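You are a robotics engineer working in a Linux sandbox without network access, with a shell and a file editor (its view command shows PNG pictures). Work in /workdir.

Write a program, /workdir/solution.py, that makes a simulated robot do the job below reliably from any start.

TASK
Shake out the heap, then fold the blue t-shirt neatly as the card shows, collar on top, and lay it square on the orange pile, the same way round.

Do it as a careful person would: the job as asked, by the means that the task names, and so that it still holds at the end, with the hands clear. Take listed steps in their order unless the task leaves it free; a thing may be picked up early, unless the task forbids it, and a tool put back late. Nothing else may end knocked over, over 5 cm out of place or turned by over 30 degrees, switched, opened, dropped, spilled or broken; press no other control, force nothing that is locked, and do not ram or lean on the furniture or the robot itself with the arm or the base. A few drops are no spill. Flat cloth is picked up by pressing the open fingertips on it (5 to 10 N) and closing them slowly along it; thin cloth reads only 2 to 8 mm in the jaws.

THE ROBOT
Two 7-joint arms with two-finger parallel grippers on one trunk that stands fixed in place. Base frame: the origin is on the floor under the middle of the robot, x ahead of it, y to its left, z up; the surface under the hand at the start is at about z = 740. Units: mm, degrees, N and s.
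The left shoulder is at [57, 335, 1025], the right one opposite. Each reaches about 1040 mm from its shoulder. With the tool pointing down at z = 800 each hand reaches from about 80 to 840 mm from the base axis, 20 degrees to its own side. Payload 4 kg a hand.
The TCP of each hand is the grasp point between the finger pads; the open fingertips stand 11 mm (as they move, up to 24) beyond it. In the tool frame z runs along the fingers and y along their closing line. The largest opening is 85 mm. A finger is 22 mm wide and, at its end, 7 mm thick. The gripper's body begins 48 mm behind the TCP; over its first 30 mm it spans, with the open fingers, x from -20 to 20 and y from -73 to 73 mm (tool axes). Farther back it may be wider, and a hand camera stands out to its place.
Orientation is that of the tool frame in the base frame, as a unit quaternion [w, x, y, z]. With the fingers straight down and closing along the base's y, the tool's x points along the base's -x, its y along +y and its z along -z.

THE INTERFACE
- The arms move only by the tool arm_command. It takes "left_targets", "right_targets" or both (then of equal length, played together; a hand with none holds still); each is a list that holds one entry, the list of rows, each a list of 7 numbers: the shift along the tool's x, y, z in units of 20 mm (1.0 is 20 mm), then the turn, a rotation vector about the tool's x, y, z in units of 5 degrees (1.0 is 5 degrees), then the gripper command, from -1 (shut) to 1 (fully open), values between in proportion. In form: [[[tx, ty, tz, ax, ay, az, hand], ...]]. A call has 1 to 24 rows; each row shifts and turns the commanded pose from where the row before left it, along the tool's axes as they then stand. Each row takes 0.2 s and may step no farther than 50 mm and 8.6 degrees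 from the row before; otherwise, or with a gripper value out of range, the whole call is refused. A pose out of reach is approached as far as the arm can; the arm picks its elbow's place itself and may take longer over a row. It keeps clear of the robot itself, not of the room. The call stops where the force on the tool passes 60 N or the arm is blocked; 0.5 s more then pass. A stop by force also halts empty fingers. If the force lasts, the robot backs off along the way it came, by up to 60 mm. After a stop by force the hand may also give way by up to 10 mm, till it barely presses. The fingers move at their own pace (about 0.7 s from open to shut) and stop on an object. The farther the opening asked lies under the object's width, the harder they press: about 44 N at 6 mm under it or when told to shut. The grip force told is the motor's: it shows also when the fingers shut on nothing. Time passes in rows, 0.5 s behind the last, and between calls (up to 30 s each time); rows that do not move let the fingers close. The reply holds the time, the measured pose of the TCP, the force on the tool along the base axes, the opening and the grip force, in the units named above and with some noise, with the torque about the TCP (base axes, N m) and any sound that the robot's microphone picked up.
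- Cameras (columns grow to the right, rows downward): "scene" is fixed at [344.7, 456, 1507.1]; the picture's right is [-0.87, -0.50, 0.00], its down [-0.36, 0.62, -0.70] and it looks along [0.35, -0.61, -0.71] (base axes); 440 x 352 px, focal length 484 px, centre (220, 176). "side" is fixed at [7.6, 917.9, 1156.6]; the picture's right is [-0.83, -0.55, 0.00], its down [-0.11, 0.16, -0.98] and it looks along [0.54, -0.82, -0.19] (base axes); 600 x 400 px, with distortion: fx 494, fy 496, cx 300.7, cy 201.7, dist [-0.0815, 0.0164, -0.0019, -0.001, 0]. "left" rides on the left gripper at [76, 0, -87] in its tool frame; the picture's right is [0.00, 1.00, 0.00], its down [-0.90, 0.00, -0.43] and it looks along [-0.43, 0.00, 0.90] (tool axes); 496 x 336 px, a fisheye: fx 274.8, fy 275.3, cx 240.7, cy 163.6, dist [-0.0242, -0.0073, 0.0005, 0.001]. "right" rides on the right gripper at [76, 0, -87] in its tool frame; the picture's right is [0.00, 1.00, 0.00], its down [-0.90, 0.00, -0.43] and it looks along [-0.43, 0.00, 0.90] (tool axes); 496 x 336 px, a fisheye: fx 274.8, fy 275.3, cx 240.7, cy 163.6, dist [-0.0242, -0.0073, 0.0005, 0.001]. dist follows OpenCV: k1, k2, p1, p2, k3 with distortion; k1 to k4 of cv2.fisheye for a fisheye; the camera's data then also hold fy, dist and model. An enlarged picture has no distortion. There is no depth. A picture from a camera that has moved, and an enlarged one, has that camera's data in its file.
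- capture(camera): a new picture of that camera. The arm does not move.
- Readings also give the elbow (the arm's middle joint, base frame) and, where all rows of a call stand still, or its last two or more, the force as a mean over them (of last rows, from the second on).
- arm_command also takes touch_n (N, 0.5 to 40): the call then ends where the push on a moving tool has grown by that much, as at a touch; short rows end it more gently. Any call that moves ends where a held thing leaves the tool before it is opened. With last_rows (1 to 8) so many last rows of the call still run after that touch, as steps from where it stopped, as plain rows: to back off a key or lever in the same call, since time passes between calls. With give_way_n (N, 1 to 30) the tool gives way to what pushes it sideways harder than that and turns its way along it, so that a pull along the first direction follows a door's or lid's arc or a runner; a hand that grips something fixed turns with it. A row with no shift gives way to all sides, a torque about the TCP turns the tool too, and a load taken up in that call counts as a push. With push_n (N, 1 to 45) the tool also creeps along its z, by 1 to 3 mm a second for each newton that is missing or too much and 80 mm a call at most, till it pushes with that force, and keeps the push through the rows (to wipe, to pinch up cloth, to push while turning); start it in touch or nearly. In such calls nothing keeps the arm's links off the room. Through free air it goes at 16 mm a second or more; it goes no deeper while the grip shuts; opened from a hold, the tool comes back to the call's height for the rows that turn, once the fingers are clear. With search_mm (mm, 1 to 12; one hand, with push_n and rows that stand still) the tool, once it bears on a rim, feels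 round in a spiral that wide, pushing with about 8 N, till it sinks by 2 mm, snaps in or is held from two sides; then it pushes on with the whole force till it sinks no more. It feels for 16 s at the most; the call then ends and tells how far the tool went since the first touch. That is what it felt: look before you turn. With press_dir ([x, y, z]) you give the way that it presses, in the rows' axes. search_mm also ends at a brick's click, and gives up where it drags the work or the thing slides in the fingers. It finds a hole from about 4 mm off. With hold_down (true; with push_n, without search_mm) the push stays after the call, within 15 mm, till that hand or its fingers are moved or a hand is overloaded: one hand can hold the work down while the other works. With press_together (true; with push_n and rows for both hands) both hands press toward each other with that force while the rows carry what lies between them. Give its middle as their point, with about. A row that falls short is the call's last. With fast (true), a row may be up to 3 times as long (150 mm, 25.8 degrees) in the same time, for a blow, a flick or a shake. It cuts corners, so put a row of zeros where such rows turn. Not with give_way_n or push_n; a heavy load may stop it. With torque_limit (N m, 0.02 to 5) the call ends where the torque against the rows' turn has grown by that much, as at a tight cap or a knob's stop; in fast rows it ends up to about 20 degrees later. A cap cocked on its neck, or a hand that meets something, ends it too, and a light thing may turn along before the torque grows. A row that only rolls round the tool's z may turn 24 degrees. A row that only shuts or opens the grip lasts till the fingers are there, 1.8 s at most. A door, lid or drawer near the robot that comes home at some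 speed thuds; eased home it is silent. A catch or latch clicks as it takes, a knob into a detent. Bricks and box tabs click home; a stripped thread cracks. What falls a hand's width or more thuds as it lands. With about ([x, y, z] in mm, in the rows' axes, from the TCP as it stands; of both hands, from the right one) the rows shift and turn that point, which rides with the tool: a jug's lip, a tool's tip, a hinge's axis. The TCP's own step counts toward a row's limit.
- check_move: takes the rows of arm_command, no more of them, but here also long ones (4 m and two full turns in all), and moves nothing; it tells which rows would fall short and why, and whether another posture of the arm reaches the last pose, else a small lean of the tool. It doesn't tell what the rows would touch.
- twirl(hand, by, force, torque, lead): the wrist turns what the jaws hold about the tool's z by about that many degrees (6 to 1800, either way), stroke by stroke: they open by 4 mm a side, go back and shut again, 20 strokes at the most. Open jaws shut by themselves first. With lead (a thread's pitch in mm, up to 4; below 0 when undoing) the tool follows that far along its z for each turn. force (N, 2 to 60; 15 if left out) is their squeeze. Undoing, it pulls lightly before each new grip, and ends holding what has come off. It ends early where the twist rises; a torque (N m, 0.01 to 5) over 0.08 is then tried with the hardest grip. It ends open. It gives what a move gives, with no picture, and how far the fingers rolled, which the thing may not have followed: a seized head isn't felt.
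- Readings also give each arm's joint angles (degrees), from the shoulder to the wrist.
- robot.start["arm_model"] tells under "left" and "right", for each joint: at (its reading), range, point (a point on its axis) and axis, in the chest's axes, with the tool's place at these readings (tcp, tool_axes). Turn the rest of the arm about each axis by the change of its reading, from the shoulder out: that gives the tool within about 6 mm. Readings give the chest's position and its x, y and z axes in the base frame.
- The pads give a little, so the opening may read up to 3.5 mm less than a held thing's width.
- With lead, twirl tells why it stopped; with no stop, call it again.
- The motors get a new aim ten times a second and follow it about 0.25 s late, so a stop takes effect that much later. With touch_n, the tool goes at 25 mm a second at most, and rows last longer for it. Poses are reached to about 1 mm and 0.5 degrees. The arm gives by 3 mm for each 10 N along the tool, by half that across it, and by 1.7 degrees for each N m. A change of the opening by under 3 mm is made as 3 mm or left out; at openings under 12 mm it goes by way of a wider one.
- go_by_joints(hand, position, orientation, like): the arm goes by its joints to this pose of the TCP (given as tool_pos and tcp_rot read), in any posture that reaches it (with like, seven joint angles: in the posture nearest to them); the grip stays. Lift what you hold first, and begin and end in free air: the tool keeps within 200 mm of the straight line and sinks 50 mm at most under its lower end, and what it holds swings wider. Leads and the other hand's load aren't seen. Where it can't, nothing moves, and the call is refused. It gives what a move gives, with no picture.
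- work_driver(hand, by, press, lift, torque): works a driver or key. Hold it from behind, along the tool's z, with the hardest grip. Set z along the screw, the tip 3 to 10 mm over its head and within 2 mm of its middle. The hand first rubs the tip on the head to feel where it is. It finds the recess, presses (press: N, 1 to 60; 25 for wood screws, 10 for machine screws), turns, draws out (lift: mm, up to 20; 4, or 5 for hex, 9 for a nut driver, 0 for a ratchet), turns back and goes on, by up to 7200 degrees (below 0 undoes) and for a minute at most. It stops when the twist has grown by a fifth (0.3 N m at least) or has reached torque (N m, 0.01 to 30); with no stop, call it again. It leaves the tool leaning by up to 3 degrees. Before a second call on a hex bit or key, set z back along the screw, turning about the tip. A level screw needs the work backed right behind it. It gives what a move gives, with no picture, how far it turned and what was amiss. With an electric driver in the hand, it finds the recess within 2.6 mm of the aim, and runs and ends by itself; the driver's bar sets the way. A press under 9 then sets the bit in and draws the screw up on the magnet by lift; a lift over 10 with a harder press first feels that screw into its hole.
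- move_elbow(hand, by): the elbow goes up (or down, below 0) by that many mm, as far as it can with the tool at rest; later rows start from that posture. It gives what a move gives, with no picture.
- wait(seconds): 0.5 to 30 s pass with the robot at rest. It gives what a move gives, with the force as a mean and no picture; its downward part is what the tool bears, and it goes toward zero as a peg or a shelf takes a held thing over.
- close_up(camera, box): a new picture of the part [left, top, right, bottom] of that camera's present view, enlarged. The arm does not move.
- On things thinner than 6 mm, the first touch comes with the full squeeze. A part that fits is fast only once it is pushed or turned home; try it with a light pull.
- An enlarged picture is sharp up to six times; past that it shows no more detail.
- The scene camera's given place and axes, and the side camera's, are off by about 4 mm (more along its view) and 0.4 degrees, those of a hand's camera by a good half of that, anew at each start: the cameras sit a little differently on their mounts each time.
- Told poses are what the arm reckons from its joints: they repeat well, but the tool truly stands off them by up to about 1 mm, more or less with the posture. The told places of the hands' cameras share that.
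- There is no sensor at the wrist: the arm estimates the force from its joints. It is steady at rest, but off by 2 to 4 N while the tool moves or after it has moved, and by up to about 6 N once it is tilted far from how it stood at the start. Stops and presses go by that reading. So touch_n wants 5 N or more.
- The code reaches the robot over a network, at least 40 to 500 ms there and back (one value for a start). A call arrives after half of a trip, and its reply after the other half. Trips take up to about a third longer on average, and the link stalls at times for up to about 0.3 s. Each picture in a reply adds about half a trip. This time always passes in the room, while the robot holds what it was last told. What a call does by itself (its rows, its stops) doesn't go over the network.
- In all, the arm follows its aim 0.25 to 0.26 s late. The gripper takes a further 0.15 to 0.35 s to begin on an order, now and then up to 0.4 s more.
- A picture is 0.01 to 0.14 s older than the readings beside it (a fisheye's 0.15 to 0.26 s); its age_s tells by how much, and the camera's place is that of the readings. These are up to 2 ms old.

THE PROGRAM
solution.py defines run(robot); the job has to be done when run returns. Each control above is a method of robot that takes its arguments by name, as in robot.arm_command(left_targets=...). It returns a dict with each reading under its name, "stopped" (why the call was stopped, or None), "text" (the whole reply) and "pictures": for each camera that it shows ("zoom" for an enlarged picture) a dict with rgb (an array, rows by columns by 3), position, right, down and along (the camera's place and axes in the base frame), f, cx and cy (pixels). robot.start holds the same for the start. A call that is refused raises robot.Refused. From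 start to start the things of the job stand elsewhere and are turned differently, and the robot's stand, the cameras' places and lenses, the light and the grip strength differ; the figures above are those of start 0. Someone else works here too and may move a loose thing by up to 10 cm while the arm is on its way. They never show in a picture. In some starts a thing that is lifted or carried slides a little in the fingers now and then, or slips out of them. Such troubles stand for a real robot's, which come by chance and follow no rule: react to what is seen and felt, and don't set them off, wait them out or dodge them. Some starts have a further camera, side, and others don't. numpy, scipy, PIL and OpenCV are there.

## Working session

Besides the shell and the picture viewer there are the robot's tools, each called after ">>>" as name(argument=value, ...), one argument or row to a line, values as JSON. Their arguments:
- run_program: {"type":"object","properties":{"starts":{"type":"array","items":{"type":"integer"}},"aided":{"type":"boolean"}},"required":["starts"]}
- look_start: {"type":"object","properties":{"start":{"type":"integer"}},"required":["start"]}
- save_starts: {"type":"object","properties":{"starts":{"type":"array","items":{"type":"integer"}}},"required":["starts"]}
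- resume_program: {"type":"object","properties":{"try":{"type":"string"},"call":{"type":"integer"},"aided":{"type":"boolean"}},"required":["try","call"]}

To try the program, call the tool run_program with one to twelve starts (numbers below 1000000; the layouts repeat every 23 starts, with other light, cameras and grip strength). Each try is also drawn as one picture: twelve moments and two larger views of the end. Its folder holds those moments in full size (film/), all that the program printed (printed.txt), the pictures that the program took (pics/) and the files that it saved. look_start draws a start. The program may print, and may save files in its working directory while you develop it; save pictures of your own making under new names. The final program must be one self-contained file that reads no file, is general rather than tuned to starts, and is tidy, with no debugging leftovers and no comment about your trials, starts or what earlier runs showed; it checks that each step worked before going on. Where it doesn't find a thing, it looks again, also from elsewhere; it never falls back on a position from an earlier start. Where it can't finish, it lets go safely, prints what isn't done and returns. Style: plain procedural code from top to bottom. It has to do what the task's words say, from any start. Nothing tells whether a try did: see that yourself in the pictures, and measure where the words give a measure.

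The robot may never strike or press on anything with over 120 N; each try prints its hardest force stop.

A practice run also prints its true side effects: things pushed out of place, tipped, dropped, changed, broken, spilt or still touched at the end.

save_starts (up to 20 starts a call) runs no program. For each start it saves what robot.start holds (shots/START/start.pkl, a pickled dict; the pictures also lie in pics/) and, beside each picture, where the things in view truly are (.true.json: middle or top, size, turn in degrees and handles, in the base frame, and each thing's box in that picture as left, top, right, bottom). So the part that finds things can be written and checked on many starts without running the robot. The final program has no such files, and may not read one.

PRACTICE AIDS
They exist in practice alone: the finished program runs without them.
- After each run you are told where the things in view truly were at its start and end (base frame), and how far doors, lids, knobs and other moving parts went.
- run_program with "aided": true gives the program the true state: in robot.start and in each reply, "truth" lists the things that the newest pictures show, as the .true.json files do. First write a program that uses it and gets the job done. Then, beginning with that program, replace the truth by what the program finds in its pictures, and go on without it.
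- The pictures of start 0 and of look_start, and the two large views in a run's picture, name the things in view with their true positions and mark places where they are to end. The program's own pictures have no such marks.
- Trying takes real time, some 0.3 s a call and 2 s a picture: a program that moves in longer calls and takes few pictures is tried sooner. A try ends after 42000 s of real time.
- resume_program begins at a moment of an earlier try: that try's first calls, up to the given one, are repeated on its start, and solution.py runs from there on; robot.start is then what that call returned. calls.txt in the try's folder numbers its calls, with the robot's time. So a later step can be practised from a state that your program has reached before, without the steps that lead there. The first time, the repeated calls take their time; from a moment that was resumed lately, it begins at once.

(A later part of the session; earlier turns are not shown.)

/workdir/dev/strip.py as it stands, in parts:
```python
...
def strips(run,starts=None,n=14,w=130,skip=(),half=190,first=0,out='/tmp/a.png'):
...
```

```bash
cd /workdir/dev; cat p/2_see.py
```

```text
# ---------------------------------------------------------------- seeing

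def capture(camera):
    return note(S['robot'].capture(camera=camera))['pictures'][camera]


def project(picture, points):
    """The pixels of points in a hand camera's fisheye picture."""
    rel = np.asarray(points, float) - picture['position']
    x, y, z = rel @ picture['right'], rel @ picture['down'], rel @ picture['along']
    r = np.maximum(np.hypot(x, y), 1e-9)
    angle = np.arctan2(r, z)
    scale = angle * np.polyval([*picture['dist'][3::-1], 1], np.minimum(angle ** 2, 2.5)) / r
    return np.stack([picture['cx'] + picture['f'] * x * scale, picture['cy'] + picture['fy'] * y * scale], -1)


def to_xy(cell):
    cell = np.asarray(cell, float)
    return np.stack([VIEW_X[1] - cell[..., 1] * CELL, VIEW_Y[1] - cell[..., 0] * CELL], -1)


def to_cell(xy):
    xy = np.asarray(xy, float)
    return np.stack([(VIEW_Y[1] - xy[..., 1]) / CELL, (VIEW_X[1] - xy[..., 0]) / CELL], -1)


def sample(image, xy):
    cell = np.rint(to_cell(xy)).astype(int)
    return image[np.clip(cell[..., 1], 0, image.shape[0] - 1), np.clip(cell[..., 0], 0, image.shape[1] - 1)]


def top_view(h, z):
    """A hand camera's picture redrawn as seen from above at height z, and which cells of it are seen."""
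    picture = capture(h)
    x, y = np.meshgrid(np.arange(VIEW_X[1], VIEW_X[0], -CELL), np.arange(VIEW_Y[1], VIEW_Y[0], -CELL), indexing='ij')
    pixel = project(picture, np.stack([x, y, np.full_like(x, z)], -1)).astype(np.float32)
    rgb = np.ascontiguousarray(picture['rgb'])
    image = cv2.remap(rgb, pixel[..., 0], pixel[..., 1], cv2.INTER_LINEAR)
    seen = ((pixel > 1) & (pixel < np.array(rgb.shape[1::-1]) - 2)).all(-1).astype(np.uint8)
    eye = np.asarray(picture['position'], float)
    for side in (-1, 1):
        finger = [[a, side * b, c] for a in (-13, 13) for b, c in ((40, -10), (54, -10), (36, -60), (76, -60))]
        ray = tip(h) + np.array(finger) @ rotation(h).T - eye
        shadow = eye + ray * ((z - eye[2]) / ray[:, 2:])
        cv2.fillConvexPoly(seen, cv2.convexHull(to_cell(shadow[:, :2]).astype(np.int32)), 0)
    return image, seen > 0


def morph(mask, operation, radius):
    size = 2 * int(round(radius / CELL)) + 1
    disc = cv2.getStructuringElement(cv2.MORPH_ELLIPSE, (size, size))
    return cv2.morphologyEx(mask.astype(np.uint8), operation, disc) > 0


def largest(mask):
    """The largest patch of a mask, with its holes filled."""
    contours = cv2.findContours(mask.astype(np.uint8), cv2.RETR_EXTERNAL, cv2.CHAIN_APPROX_NONE)[0]
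    patch = np.zeros(mask.shape, np.uint8)
    if contours:
        cv2.drawContours(patch, [max(contours, key=cv2.contourArea)], -1, 1, -1)
    return patch > 0


def outline(mask):
    contours = cv2.findContours(mask.astype(np.uint8), cv2.RETR_EXTERNAL, cv2.CHAIN_APPROX_NONE)[0]
    return to_xy(max(contours, key=len)[:, 0])


def points(mask):
    return to_xy(np.argwhere(mask)[:, ::-1])


def area(mask):
    return float(mask.sum()) * CELL ** 2


def distance_to(mask):
    return CELL * cv2.distanceTransform((~mask).astype(np.uint8), cv2.DIST_L2, 5)


def tints(image, blur=0.7):
    """Blue and green against red, counted from the table's own tint."""
    level = np.log(cv2.GaussianBlur(image.astype(np.float32), (0, 0), blur) + 6)
    blue, green = level[..., 2] - level[..., 0], level[..., 1] - level[..., 0]
    first, last = to_cell([[700, 550], [280, -400]]).astype(int)
    part = np.s_[first[1]:last[1], first[0]:last[0]]
    table = (image[part].min(2) > 50) & (blue[part] > -0.35) & (blue[part] < 0.48)
    if not table.any():
        return blue, green
    return blue - np.median(blue[part][table]), green - np.median(green[part][table])


def shirt_in(image):
    """The masks of the blue shirt and of the yellow print on its front."""
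    blue, green = tints(image)
    cloth = (blue > 0.25) & (image[..., 2] > 25) & S['room']
    core = largest(morph(cloth, cv2.MORPH_OPEN, 3))
    yellow = (blue < -0.45) & (green > -0.2) & (image[..., 0] > 90) & (distance_to(core) < 50)
    yellow = morph(yellow, cv2.MORPH_OPEN, 3)
    patches = cv2.connectedComponents(morph(core | yellow, cv2.MORPH_CLOSE, 4).astype(np.uint8))[1]
    shirt = largest(np.isin(patches, np.unique(patches[core])) & (patches > 0))
    return shirt, yellow & shirt


def pile_in(image):
    blue, green = tints(image)
    return largest(morph((blue < -0.6) & (green < -0.27) & S['room'], cv2.MORPH_OPEN, 6))


def table_in(image):
    """The table top, along with the clothes on it."""
    blue, green = tints(image, 1.4)
    light = image.mean(2)
    mask = (green > -0.05) & (green < 0.2) & (np.abs(blue) < 0.17) & (light > 45)
    usual = np.median(light[mask]) if mask.any() else 0
    mask &= ((light > 0.55 * usual) | (green > 0.02)) & (light < min(1.35 * usual, 248))
    clothes = morph(shirt_in(image)[0] | pile_in(image), cv2.MORPH_DILATE, 12)
    return morph(mask | clothes, cv2.MORPH_OPEN, 8)


def table_end(table, seen, start, az, width):
    """How far the table goes on from a point, along an azimuth, in a band of that width."""
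    steps = np.arange(0.0, 700, CELL)
    cells = start + steps[:, None, None] * heading(az) + np.arange(-width / 2, width / 2, 4)[:, None] * left_of(heading(az))
    off_table = (sample(seen & ~table, cells).sum(1) + 1) / (sample(seen, cells).sum(1) + 1)
    return steps[np.argmax(np.append(off_table[:-1] > 0.6, True))]


def look(height=3.0, hands=HANDS):
    """The shirt's mask, where the cameras agree on it, or None where it is not found even on a second look."""
    go_look(hands)
    for again in (False, True):
        if again:
            move({h: [(look_pose(h)[0] + [30, 90 * SIDE[h], -40], tool(0, 22), 85)] for h in hands})
        views = [top_view(h, TABLE + height) for h in hands]
        found = [shirt_in(image) for image, _ in views]
        mask = np.any([shirt for shirt, _ in found], 0)
        for (shirt, _), (_, seen) in zip(found, views):
            mask &= shirt | ~seen
        mask = largest(morph(mask, cv2.MORPH_OPEN, 2))
        S['print'] = max(area(yellow & mask) for _, yellow in found)
        S['seen'] = S['robot']._n; S['mask'] = mask; k = int(to_cell([0, S['middle']])[0]); S['img'] = np.concatenate([views[0][0][:, :k], views[-1][0][:, k:]], 1); logtruth()  #D
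        if time.time() - T0 > CAP: save('last'); raise TimeUp  #D
        if area(mask) > 8000:
            return mask
    return None


def box_of(mask, az):
    """Middle, azimuth, length and width of a squarish patch whose length runs near an azimuth."""
    cloud = points(mask)
    for _ in range(3):
        along, across = cloud @ heading(az), cloud @ left_of(heading(az))
        ends = np.percentile(along, [0.2, 99.8])
        stations = np.linspace(ends[0] + 30, ends[1] - 30, 12)
        bands = [across[np.abs(along - s) < 4] for s in stations]
        edges = np.array([[band.min(), band.max()] if band.size else [0, 0] for band in bands])
        slope, offset = np.polyfit(stations - ends.mean(), edges.mean(1), 1)
        middle = ends.mean() * heading(az) + offset * left_of(heading(az))
        az += np.degrees(np.arctan(slope))
    return dict(middle=middle, az=az, length=np.ptp(ends) + CELL, width=np.median(np.ptp(edges, axis=1)))


def profile(mask, origin, az, stations):
    """Where a patch begins and ends across an azimuth (left is positive), at stations along it."""
    across = np.arange(-900, 900.1, 1.0)
    inside = sample(mask, origin + np.asarray(stations, float)[:, None, None] * heading(az) + across[:, None] * left_of(heading(az)))
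    return np.where(inside, across, 999).min(1), np.where(inside, across, -999).max(1)


def find_hem(mask, toward):
    """The hem, as a straight edge between two square corners that faces near an azimuth; or None."""
    half = SHIRT_WIDTH / 2
    off_edge = np.minimum(distance_to(mask) + distance_to(~mask), 30)
    edge = np.array([[0, u] for u in np.linspace(-half + 15, half - 15, 13)]
                    + [[-s, side * half] for s in range(20, 141, 20) for side in (-1, 1)])
    inner = np.array([[-s, u] for s in (35, 130) for u in (-110, 0, 110)])
    best = (np.inf, None, None)
    places = outline(mask)[::2]
    for az in toward + np.arange(-40, 41, 2.0):
        axes = np.array([heading(az), left_of(heading(az))])
        misfit = sample(off_edge, places[:, None] + edge @ axes).mean(1)
        misfit += 30 * (1 - sample(mask, places[:, None] + inner @ axes).mean(1))
        if misfit.min() < best[0]:
            best = misfit.min(), places[misfit.argmin()], az
    misfit, hem, az = best
    log(f'hem misfit {misfit:.1f} az {az}')  #D
    if misfit > 9:
        return None
    return dict(hem=hem, az=az, misfit=misfit)


def measure(mask, shirt):
    """Sets a found hem square to the shirt's sides and adds the measures of the shirt behind it."""
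    hem, az = shirt['hem'], shirt['az']
    stations = -np.arange(30.0, 231, 10)
    right, left = profile(mask, hem, az, stations)
    good = (np.abs(left - right - SHIRT_WIDTH) < 25) & (np.abs(left + right) < 40)
    if good.sum() > 8:
        slope, offset = np.polyfit(stations[good], (left + right)[good] / 2, 1)
        hem, az = hem + offset * left_of(heading(az)), az + np.degrees(np.arctan(slope))
    across = np.arange(-130.0, 131, 10)
    low, high = profile(mask, hem, az + 90, across)
    hem, low, high = hem - np.median(low) * heading(az), low - np.median(low), high - np.median(low)
    right, left = profile(mask, hem, az, -np.arange(20.0, 241, 10))
    sleeves = profile(mask, hem, az, -np.arange(270.0, 371, 5))
    shirt.update(hem=hem, az=wrap(az), length=high[np.abs(across) <= 80].max(), hem_waves=np.abs(low).max(),
                 side_waves=max(np.abs(left - SHIRT_WIDTH / 2).max(), np.abs(right + SHIRT_WIDTH / 2).max()),
                 shoulders=(high[-3], high[2]), sleeves=(sleeves[1].max(), -sleeves[0].min()), face_up=S['print'] > 1200)
    log('measure ' + ' '.join(f'{k}={np.round(v, 0).tolist() if k != "face_up" else v}' for k, v in shirt.items()))  #D
    return shirt


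def survey(shift):
    """Finds the table's edges, the card's foot and the pile, from aside by shift. Tells whether they were found."""
    S.update(room=True, middle=2.0 * shift)
    go_look()
    views = [top_view(h, TABLE) for h in HANDS]
    move({h: [(look_pose(h)[0], tool(0, 28), 85)] for h in HANDS})
    views += [top_view(h, TABLE) for h in HANDS]
    tables = [table_in(image) for image, _ in views]
    S['near'] = 500 - min(table_end(table, seen, [500, 50], 180, 500) for table, (_, seen) in zip(tables[:2], views))
    S['right'] = -min(table_end(table, seen, [S['near'] + 230, 0], -90, 400) for table, (_, seen) in zip(tables[:2], views))
    if not (150 < S['near'] < 380 and -690 < S['right'] < -330):
        return False
    cells = to_xy(np.indices(tables[0].shape)[::-1].transpose(1, 2, 0))
    S['room'] = (cells[..., 0] > S['near'] - 60) & (cells[..., 1] > S['right'] - 30)
    pile = pile_in(views[0][0])
    if area(pile) < 15000:
        return False
    note_pile(pile)
    free = largest(morph(tables[2] | tables[3], cv2.MORPH_CLOSE, 8))
    feet = [500 + table_end(free, views[3][1], [500, S['middle'] + y], 0, 60) for y in range(-200, 251, 50)]
    S['far'] = min(*feet, S['near'] + 600)
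    log(f"survey near {S['near']} right {S['right']} far {S['far']} middle {S['middle']:.0f} fold_y {S['fold_y']:.0f}")  #D
    S['seen'] = 0; S['img'] = views[2][0]; S['mask'] = free; save('survey')  #D
    return S['far'] > S['near'] + 420


def note_pile(mask):
    """Shares out the free part of the table, which ends at the pile."""
    cloud = points(mask)
    S['pile_gap'] = distance_to(mask)
    S['pile_place'] = cloud.mean(0)
    S['pile_edge'] = cloud[:, 1].min()
    S['middle'] = (S['right'] + S['pile_edge']) / 2
    S['fold_y'] = min(S['pile_edge'] - 300, 0)


def measure_pile():
    """Looks at the pile from above; its collar is at the narrow end. Returns its box, or None."""
    for shift in (0, 50):
        go_over_pile(shift)
        mask = pile_in(top_view('left', S['pile_top'] - 6)[0])
        if area(mask) < 25000:
            continue
        note_pile(mask)
        corners = cv2.boxPoints(cv2.minAreaRect(outline(mask).astype(np.float32)))
        pile = box_of(mask, azimuth(max(corners[1] - corners[0], corners[2] - corners[1], key=np.linalg.norm)))
        inset = pile['length'] / 2 - np.array([6, 9, 12])
        right, left = profile(mask, pile['middle'], pile['az'], np.concatenate([inset, -inset]))
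        widths = np.maximum(left - right, 0)
        pile['az'] = wrap(pile['az'] + (180 if widths[:3].sum() > widths[3:].sum() else 0))
        log(f"pile {pile['middle'].round()} az {pile['az']:.1f} {pile['length']:.0f} x {pile['width']:.0f} {widths}")  #D
        return pile
    return None


def go_over_pile(shift=0):
    x, y = S['pile_place']
    goal = np.array([max(x, 440) + 30 + shift, y, S['pile_top'] + 325]), tool(0, 8), 85
    legs = [goal]
    if tip('left')[2] < 950:
        legs = [(tip('left') + [0, 0, 30], None, None), (goal[0] - [0, 0, 130], tool(0), None), goal]
    move({'left': legs})


def feel_pile():
    """The height of the pile's top, by touch."""
    x, y = S['pile_place']
    move({'left': [(np.array([x + 20, y, 1000]), tool(0), 30), reach('left', above((x, y), 110), tool(0))]})
    move({'left': [(above((x, y), 0), None, None)]}, step=10, touch_n=7)
    log('felt', 'left')  #D
    return tip('left')[2] + 0.6 * max(S['left_wrist_force'][2], 0)
```

```bash
cd /workdir/dev; sed -n 1,140p p_v20/3_job.py; cat sm.py; cat build.sh; ls /workdir /workdir/runs 2>/dev/null | head -50
```

```text
# ---------------------------------------------------------------- spreading the shirt

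def on_surface(xy, layers=2):
    """The point at which fingers meet the cloth, on the table or on the pile."""
    z = S['pile_top'] if sample(S['pile_gap'], xy) < 12 else TABLE
    return np.array([xy[0], xy[1], z + 0.35 * (layers - 2)])


def can_pinch(h, xy):
    return ((xy[..., 0] > S['near'] + 12) & (xy[..., 0] < S['far'] + 5) & (xy[..., 1] > S['right'] + 12)
            & (np.linalg.norm(xy - SHOULDER[h][:2], axis=-1) < 915))


def tip_grip(h, mask, p, other=None, turn=0.0):
    """A grip across a pointed end of the cloth."""
    cloud = points(mask)
    out = unit(p - cloud[np.linalg.norm(cloud - p, axis=1) < 50].mean(0))
    p = p - (15 + 5 * min(S['misses'], 3)) * out
    lean = 0 if other is None else lean_under(h, p, other)
    R = pinch_rotation(h, p, left_of(out), azimuth(outward(h, p)) - turn / 2, lean)
    return on_surface(p), R, 40, np.zeros(2)


def edge_grip(mask, p, R, out, layers=2):
    """A grip with one finger on the cloth at p and the other set down beyond the edge."""
    steps = np.arange(0.0, 41)
    way = unit(R[:2, 1]) * np.sign(R[:2, 1] @ out)
    inside = sample(mask, p + steps[:, None] * way)
    opening = float(np.clip(steps[inside].max(initial=0) + 14, 30, 50))
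    return on_surface(p, layers), R, opening, way * opening / 2


def try_pinch(grips, also=None):
    S['lost'] = False
    if pinch(grips, also):
        S['misses'] = 0
        return True
    S['misses'] += 1
    put_down()
    return False


def carry(legs, **options):
    """Moves the hands that hold the cloth. Where one loses it or is stopped, puts it down."""
    if all(holds(h) for h in legs) and move(legs, **options) and all(holds(h) for h in legs):
        return True
    S['lost'] = True
    put_down()
    return False


def hang_and_drag(mask, p, shake):
    """Lets the shirt hang from the right hand and draws it out across the table."""
    grip = tip_grip('right', mask, p)
    save('tail', [grip[0]])  #D
    if not try_pinch({'right': grip}, {'left': rest_pose('left')}):
        return False
    end = np.array([S['near'] + 190, S['right'] + 60])
    top, R = above([600, end[1] + 590], 570), tool(45, 60)
    if not carry({'right': [reach('right', tip('right') + [0, 0, 130], rotation('right')), (top, R, None)]}):
        return False
    if shake:
        jerks = [(top + [0, 0, z], None, None) for z in (70, 70, 0, 0) * 3]
        if not carry({'right': jerks}, step=100, fast=True):
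            return False
    log('hang', 'right')  #D
    return carry({'right': [reach('right', above(end, 22), tool(45))]}, step=49)


def farthest(h, mask, origin):
    edge = outline(mask)
    return edge[np.argmax(np.linalg.norm(edge - origin, axis=1) - 1000 * ~can_pinch(h, edge))]


def protrusion(mask, edge):
    return sample(distance_to(morph(mask, cv2.MORPH_OPEN, 30)), edge).clip(0, 100)


def loose_end(mask):
    """The part of a heap that stands out most."""
    edge = outline(mask)
    score = protrusion(mask, edge) + 0.3 * np.linalg.norm(edge - points(mask).mean(0), axis=1)
    score -= 1000 * ~can_pinch('right', edge) + np.maximum(edge[:, 0] - S['far'] + 30, 0)
    return edge[score.argmax()]


def shake_out(sleeve=None):
    """Hangs the shirt from one end after the other, or from a known sleeve, and then from two opposite ends."""
    hangs = 3 if sleeve is None else 1
    for count in range(hangs):
        if count:
            let_go(['right'], 45)
        mask = look()
        if mask is None:
            return False
        end = farthest('right', mask, S['dropped'][0]) if count else loose_end(mask) if sleeve is None else sleeve
        if not hang_and_drag(mask, end, shake=count < 2):
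            return False
    for _ in range(3):
        mask = look(hands=['left'])
        if mask is None:
            break
        grip = tip_grip('left', mask, farthest('left', mask, tip('right')[:2]))
        save('diag', [grip[0]])  #D
        if pinch({'left': grip}):
            S['misses'] = 0
            return stretch_and_lay(np.array([S['near'] + 115, S['middle']]), 515)
        S['misses'] += 1
        let_go(['left'])
    put_down()
    return False


def held_pair():
    """The middle and the span of the two hands' grips, and the line between them as an azimuth."""
    left, right = tip('left')[:2], tip('right')[:2]
    return (left + right) / 2, np.linalg.norm(left - right), azimuth(left - right)


def pair_legs(stations):
    """Legs for both hands from stations of (middle, height, azimuth from right to left hand, span)."""
    line = held_pair()[2]
    legs = {h: [] for h in HANDS}
    for middle, height, az, span in stations:
        place = {h: above(middle + SIDE[h] * span / 2 * heading(az), height) for h in HANDS}
        for h in HANDS:
            R = tool(camera_side(rotation(h)) + az - line)
            legs[h].append(reach(h, place[h], R, lean=lean_under(h, place[h], place[OTHER[h]])))
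    return legs


def descent(start, end, height, az, span):
    """Stations on which hanging cloth trails out smoothly behind the hands."""
    shares = ((0.3, 0.8), (0.65, 0.48), (0.93, 0.11), (1, 0))
    return [(start + (end - start) * ahead, 10 + (height - 10) * up, az, span) for ahead, up in shares]


def stretch_and_lay(end, widest):
    """Lifts the cloth with both hands, draws it taut between them and lays it down toward the robot."""
    middle, span, line = held_pair()
import sys,re
from util import rundirs
for d in rundirs(sys.argv[1]):
    out=[]
    for l in open(d+'/log.txt'):
        t=l.split('] ',1)[1].strip(); n=l[1:].split()[0]
        if t.startswith('variant'): out.append('V'+t[8:])
        elif t.startswith('measure'):
            g=lambda k:re.search(k+r'=(\[.*?\]|\S+)',t)[1].replace('.0','').replace(' ','')
            L=float(g('length'))
            out.append(f"{n}:d{L:.0f}" if L<360 else f"{n}:FLAT{L:.0f} sl{g('sleeves')} w{g('hem_waves')}/{g('side_waves')}"+(' UP' if 'True' in t else ''))
        elif t.startswith('beyond'): out.append('('+t[7:].replace(' extra ',',')+')')
        elif t.startswith('put_down'): out.append(n+':PUT'+'/'.join(re.findall(r' w([\d.]+)',t)))
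        elif t.startswith('STOP') and 'as much as was asked' not in t: out.append(n+':STOP '+re.sub(r'stopped in |out of reach, approached as far as the arm can: ','',t[5:])[:70])
        elif t.startswith(('packet','stack','faults')): out.append('\n     '+t)
        elif t.startswith('side ') and 'bad' in t: out.append(t)
        elif t.startswith('TIME'): out.append('TIMEUP')
    print(d.split('start')[-1],l.split(']')[0][1:],' '.join(out))
#!/bin/bash
cd /workdir/dev/p
if [ "$1" = final ]; then cat [1-3]_*.py | grep -v '#D$' > /workdir/solution.py; else cat [1-3]_*.py $1 > /workdir/solution.py; fi
python3 -m py_compile /workdir/solution.py && rm -rf /workdir/__pycache__; wc -l /workdir/solution.py
/workdir:
dev
pics
runs
shots
solution.py
start0

/workdir/runs:
002_start0
003_start0
004_start0
004_start1
004_start2
004_start3
005_start0
005_start11
005_start12
005_start14
005_start17
005_start18
005_start2
005_start3
005_start5
005_start7
005_start8
005_start9
006_start1
006_start10
006_start11
006_start13
006_start14
006_start15
006_start16
006_start17
006_start19
006_start4
006_start5
006_start6
007_start16
008_start16
009_start16
010_start16
011_start16
012_start16
013_start16
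014_start16
015_start16
016_start16
017_start0
```

```bash
cd /workdir/dev; cat strip.py tv.py util.py; python3 sm.py 020
```

```text
from util import *
def strips(run,starts=None,n=14,w=130,skip=(),half=190,first=0,out='/tmp/a.png'):
    L=[];N=[]
    for d in rundirs(run):
        s=int(d.split('start')[-1].split('_')[0])
        if starts and s not in starts: continue
        mid=[float(l.split('middle ')[1].split()[0]) for l in open(d+'/log.txt') if 'survey near' in l]
        c=int((640-(mid[0] if mid else -80)-30)/2)
        fs=[f for f in sorted(glob.glob(d+'/v*.png')) if not any(k in f for k in ('survey',)+tuple(skip))][first:first+n]
        for k in range(n):
            if k<len(fs):
                cc=c if 'end' not in fs[k] else 150
                L.append(np.array(Image.open(fs[k]).convert('RGB'))[50:370,max(cc-half,0):max(cc-half,0)+2*half]);N.append(f'{s} '+os.path.basename(fs[k])[1:-4])
            else: L.append(np.zeros((320,2*half,3),np.uint8));N.append('')
    sheet(L,cols=n,w=w,labels=N,out=out)
from util import *
import re,ast
def truths(d):
    T={}
    for l in open(d+'/log.txt'):
        m=re.match(r'\[(\d+) .*truth (\[\[\S*\]\]) (\S+) top(\S+)',l)
        if m: T[int(m[1])]=(np.array(ast.literal_eval(m[2])),float(m[4]))
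    return T
def tv(f,half=190,r=(60,350),cy=None):
    d=os.path.dirname(f); n=int(os.path.basename(f)[1:4]); im=np.array(Image.open(f).convert('RGB')); T=truths(d); top=''
    if n in T:
        for k,p in enumerate(T[n][0]): cv2.putText(im,'01234'[k],(int((640-p[1])/2)-4,int((920-p[0])/2)+4),0,.45,(255,255,255),1)
        top=int(T[n][1])
    m=np.array(Image.open(f'{d}/m{n:03d}.png'))>0
    c=int(np.argwhere(m)[:,1].mean()) if m.any() else 350; c=min(max(c,half),700-half)
    return im[r[0]:r[1],c-half:c+half],f"{d.split('start')[-1]} {os.path.basename(f)[1:-4]} {top}"
def tvs(run,starts,pats,cols,w=300,**k):
    L=[];N=[]
    for d in rundirs(run):
        if starts and int(d.split('start')[-1].split('_')[0]) not in starts: continue
        fs=sorted(f for p in pats for f in glob.glob(f'{d}/v*_{p}.png'))[:cols]
        for f in fs: a,b=tv(f,**k);L.append(a);N.append(b)
        for _ in range(cols-len(fs)): L.append(np.zeros((10,380,3),np.uint8));N.append('')
    sheet(L,cols=cols,w=w,labels=N)
import sys,json,glob,os
import numpy as np
from PIL import Image, ImageDraw
sys.path.insert(0,'/workdir/dev')
def load(f):
    f=f.replace('.png','')
    p=json.load(open(f+'.json'))
    for k in('position','right','down','along'):p[k]=np.array(p[k],float)
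    p['rgb']=np.array(Image.open(f+'.png').convert('RGB'))
    return p
def sheet(items,cols=3,w=496,out='/tmp/a.png',labels=None):
    ims=[]
    for k,i in enumerate(items):
        lab=labels[k] if labels else (os.path.basename(i) if isinstance(i,str) else '')
        im=Image.open(i).convert('RGB') if isinstance(i,str) else Image.fromarray(i).convert('RGB')
        im=im.resize((w,int(im.height*w/im.width)),Image.LANCZOS)
        ImageDraw.Draw(im).text((3,3),str(lab),fill=(255,0,0))
        ims.append(im)
    rows=[ims[i:i+cols] for i in range(0,len(ims),cols)]
    o=Image.new('RGB',(min(cols,len(ims))*w,sum(max(i.height for i in r) for r in rows)));y=0
    for r in rows:
        for k,i in enumerate(r):o.paste(i,(k*w,y))
        y+=max(i.height for i in r)
    o.save(out)
def pics(run,pat='*'):
    d=glob.glob(f'/workdir/runs/{int(run):03d}_*')[0]
    return sorted(glob.glob(f'{d}/pics/{pat}.png'))
import cv2
def grid(im,x=(100,1100),y=(-800,900),res=2.0,d=100):
    im=im.copy()
    for X in range(int(np.ceil(x[0]/d)*d),int(x[1]),d):
        r=int((x[1]-X)/res);im[r:r+1,::3]=(255,0,0);cv2.putText(im,str(X),(2,r-2),0,.35,(255,0,0))
    for Y in range(int(np.ceil(y[0]/d)*d),int(y[1]),d):
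        c=int((y[1]-Y)/res);im[::3,c:c+1]=(255,0,0);cv2.putText(im,str(Y),(c+2,10),0,.35,(255,0,0))
    return im
def rundirs(run):
    return sorted(glob.glob(f'/workdir/runs/{int(run):03d}_*'),key=lambda d:int(d.split('start')[-1].split('_')[0]))
def views(run,keys,cols=None,w=240,starts=None,half=200):
    L=[];N=[]
    for d in rundirs(run):
        s=int(d.split('start')[-1].split('_')[0])
        if starts and s not in starts: continue
        yc=-110
        try: yc=[float(l.split('r: [')[1].split(',')[1]) for l in open(d+'/log.txt') if 'home r' in l][0]
        except Exception: pass
        for k in keys:
            f=sorted(glob.glob(f'{d}/v*_{k}.png'));c=int((640-yc)/2)
            L.append(np.array(Image.open(f[-1]))[60:370,c-half:c+half] if f else np.zeros((310,2*half,3),np.uint8));N.append(f'{s}{k}')
    sheet(L,cols=cols or len(keys),w=w,labels=N)
def show(run,pats,cols=3,w=520):
    d=rundirs(run)[0];L=[]
    for p in pats:L+=sorted(glob.glob(f'{d}/{p}.png'))
    sheet(L,cols=cols,w=w)
23 92 278s 3724r 53:d302 (40,35) 60:FLAT415 sl[218,215] w11/8 
     packet {'middle': array([419.09868544, -22.63634725]), 'az': np.float64(3.753796279370321), 'length': np.float64(213.24818538831096), 'width': np.float64(196.43042558662304)} 
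     stack {'middle': array([438.10110722, 391.91879493]), 'az': np.float64(-1.8541883726403052), 'length': np.float64(225.92746947164102), 'width': np.float64(196.22126384081807)} print 3584.0
24 90 274s 3666r 52:d253 (50,15) 58:FLAT422 sl[247,244] w6/42 
     packet {'middle': array([406.44871724,   4.49373089]), 'az': np.float64(1.1913722301453522), 'length': np.float64(213.91211032070197), 'width': np.float64(176.169946012139)} 
     stack {'middle': array([445.49685173, 386.19073849]), 'az': np.float64(14.858355541956264), 'length': np.float64(222.76484732704637), 'width': np.float64(190.6770701494401)} print 1096.0
25 68 225s 3664r TIMEUP
26 75 254s 3730r 68:d265 (50,15) TIMEUP
27 91 276s 3806r 52:d318 (40,35) 59:FLAT434 sl[202,203] w6/4 
     packet {'middle': array([418.66840622, -22.18778879]), 'az': np.float64(4.762893488597017), 'length': np.float64(212.8008823765387), 'width': np.float64(194.82757216458634)} 
     stack {'middle': array([450.75492932, 395.98899102]), 'az': np.float64(7.813952537881711), 'length': np.float64(225.31010442551138), 'width': np.float64(197.27714414433711)} print 3812.0
28 68 244s 3888r TIMEUP
29 91 267s 3660r 52:d256 (50,15) 59:FLAT417 sl[245,244] w7/42 
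     packet {'middle': array([431.45453107,  -5.75109631]), 'az': np.float64(-0.5246485413969263), 'length': np.float64(199.8658458382123), 'width': np.float64(183.06487545279924)} 
     stack {'middle': array([458.88578984, 403.67913878]), 'az': np.float64(5.153835101057232), 'length': np.float64(222.0640341811656), 'width': np.float64(183.24933200649033)} print 3912.0
30 70 242s 3727r TIMEUP
31 97 284s 3866r 53:d305 54:PUT0.4/2.4 58:d310 (50,15) 65:FLAT425 sl[222,204] w12/8 
     packet {'middle': array([ 409.82561936, -118.51782758]), 'az': np.float64(5.83715213133722), 'length': np.float64(211.56398301677268), 'width': np.float64(181.4058370559543)} 
     stack {'middle': array([410.80557266, 260.32279081]), 'az': np.float64(29.27267644894472), 'length': np.float64(324.20913931351674), 'width': np.float64(171.7434485039845)} print 0.0
32 83 236s 3147r 44:d316 (80,0) 51:FLAT438 sl[206,238] w4/6 
     packet {'middle': array([404.0434981 , -53.69058111]), 'az': np.float64(2.9987495786729594), 'length': np.float64(211.73953284584553), 'width': np.float64(181.53686709442957)} 
     stack {'middle': array([432.02827415, 347.82662826]), 'az': np.float64(8.253070110140891), 'length': np.float64(217.78818847610046), 'width': np.float64(192.05158319404939)} print 3792.0
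33 87 272s 3615r 53:STOP row 18 (left hand): the held thing left the tool; the commanded pose i 53:PUT25.2/25.9 58:STOP row 18 (left hand): the held thing left the tool; the commanded pose i 58:PUT25.9/28.1 63:STOP row 19 (left hand): the held thing left the tool; the commanded pose i 63:PUT15.1/13.7 TIMEUP
34 75 255s 3717r 44:d317 (50,15) 51:FLAT437 sl[184,238] w10/18 TIMEUP
```

```bash
cd /workdir/dev; python3 sm.py 023; rm -f /tmp/a.png; python3 - <<E
from strip import *
strips(20,n=8,w=190,first=0,skip=('side','carry','half','end'))
E
```

```text
35 106 338s 3679r V2 1 53:d274 (-10,-3) 60:FLAT414 sl[243,241] w9/42 
     packet [425.   7.] az 0.7 200 x 170 fill 0.973 
     stack excess [-10. -15.] shift [-5. -3.] turn -0.2 out 9 emblem [-18. -13.] 3592.0 bare 320.0 fill 0.895 
     faults [] 
     stack excess [ -9. -14.] shift [-4. -2.] turn 0.1 out 7 emblem [-18. -14.] 3340.0 bare 0.0 fill 0.897
36 104 330s 3658r V1 1 46:d301 (20,-22) 53:FLAT408 sl[227,145] w8/22 (50,15) 60:FLAT391 sl[175,190] w7/24 (50,15) 67:FLAT411 sl[183,187] w8/22 92:d273 (20,-22) 98:FLAT431 sl[256,239] w5/8 TIMEUP
37 85 286s 3646r V0 0 TIMEUP
38 117 353s 3637r V2 1 45:d285 (-10,-3) 51:d349 (50,15) 58:FLAT424 sl[218,208] w9/10 
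     packet [438.  -7.] az 3.2 211 x 185 fill 0.906 
     stack excess [17. -2.] shift [ 5. -4.] turn -8.6 out 8 emblem [-25.  -8.] 3636.0 bare 0.0 fill 0.827 
     faults ['it lies askew'] 
     stack excess [ 8. -7.] shift [ 5. -6.] turn -3.1 out 6 emblem [-23.  -4.] 3348.0 bare 0.0 fill 0.945 TIMEUP
39 92 302s 3707r V2 0 47:d335 48:PUT0.6/2.6 52:d343 (-10,-3) TIMEUP
40 92 314s 3712r V2 1 46:d338 (-10,-3) 53:FLAT400 sl[217,194] w17/28 (50,15) 60:FLAT397 sl[168,197] w20/16 (50,15) 67:FLAT367 sl[174,175] w40/32 TIMEUP
41 93 329s 3782r V2 0 55:d334 (-10,-3) 62:FLAT376 sl[233,222] w12/14 (50,15) 69:FLAT413 sl[184,188] w17/26 TIMEUP
42 98 296s 3129r V0 1 45:d298 (50,-36) 52:FLAT434 sl[246,234] w8/10 
     packet [374. -60.] az 0.0 214 x 184 fill 0.934 
     stack excess [-3. -0.] shift [-3.  3.] turn 3.9 out 5 emblem [-23.  12.] 2612.0 bare 248.0 fill 0.895 
     faults [] 
     stack excess [-1.  0.] shift [-3.  3.] turn 3.7 out 5 emblem [-27.  12.] 2684.0 bare 256.0 fill 0.897
46 117 360s 3853r V2 0 45:d245 (-10,-3) 51:d316 (50,15) 58:FLAT421 sl[215,206] w5/8 
     packet [429.   5.] az 6.2 210 x 176 fill 0.943 
     stack excess [3. 8.] shift [4. 2.] turn -11.4 out 13 emblem [-23. -20.] 3556.0 bare 1008.0 fill 0.816 
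     faults ['it lies askew', 'its collar is not in the middle'] 
     stack excess [3. 9.] shift [6. 2.] turn -11.5 out 13 emblem [-23. -20.] 3488.0 bare 812.0 fill 0.795 TIMEUP
47 87 286s 3614r V2 0 69:d283 (-10,-3) TIMEUP
48 95 329s 3704r V2 1 45:d331 46:PUT0.0/2.0 50:d334 (-10,-3) 57:FLAT444 sl[206,194] w12/20 81:d309 (-10,-3) 88:FLAT407 sl[208,237] w7/6 (50,15) TIMEUP
49 86 321s 3758r V2 1 49:STOP row 4 (right hand): the held thing left the tool; the commanded pose i 49:PUT3.6/0.0 79:d287 (-10,-3) TIMEUP
```

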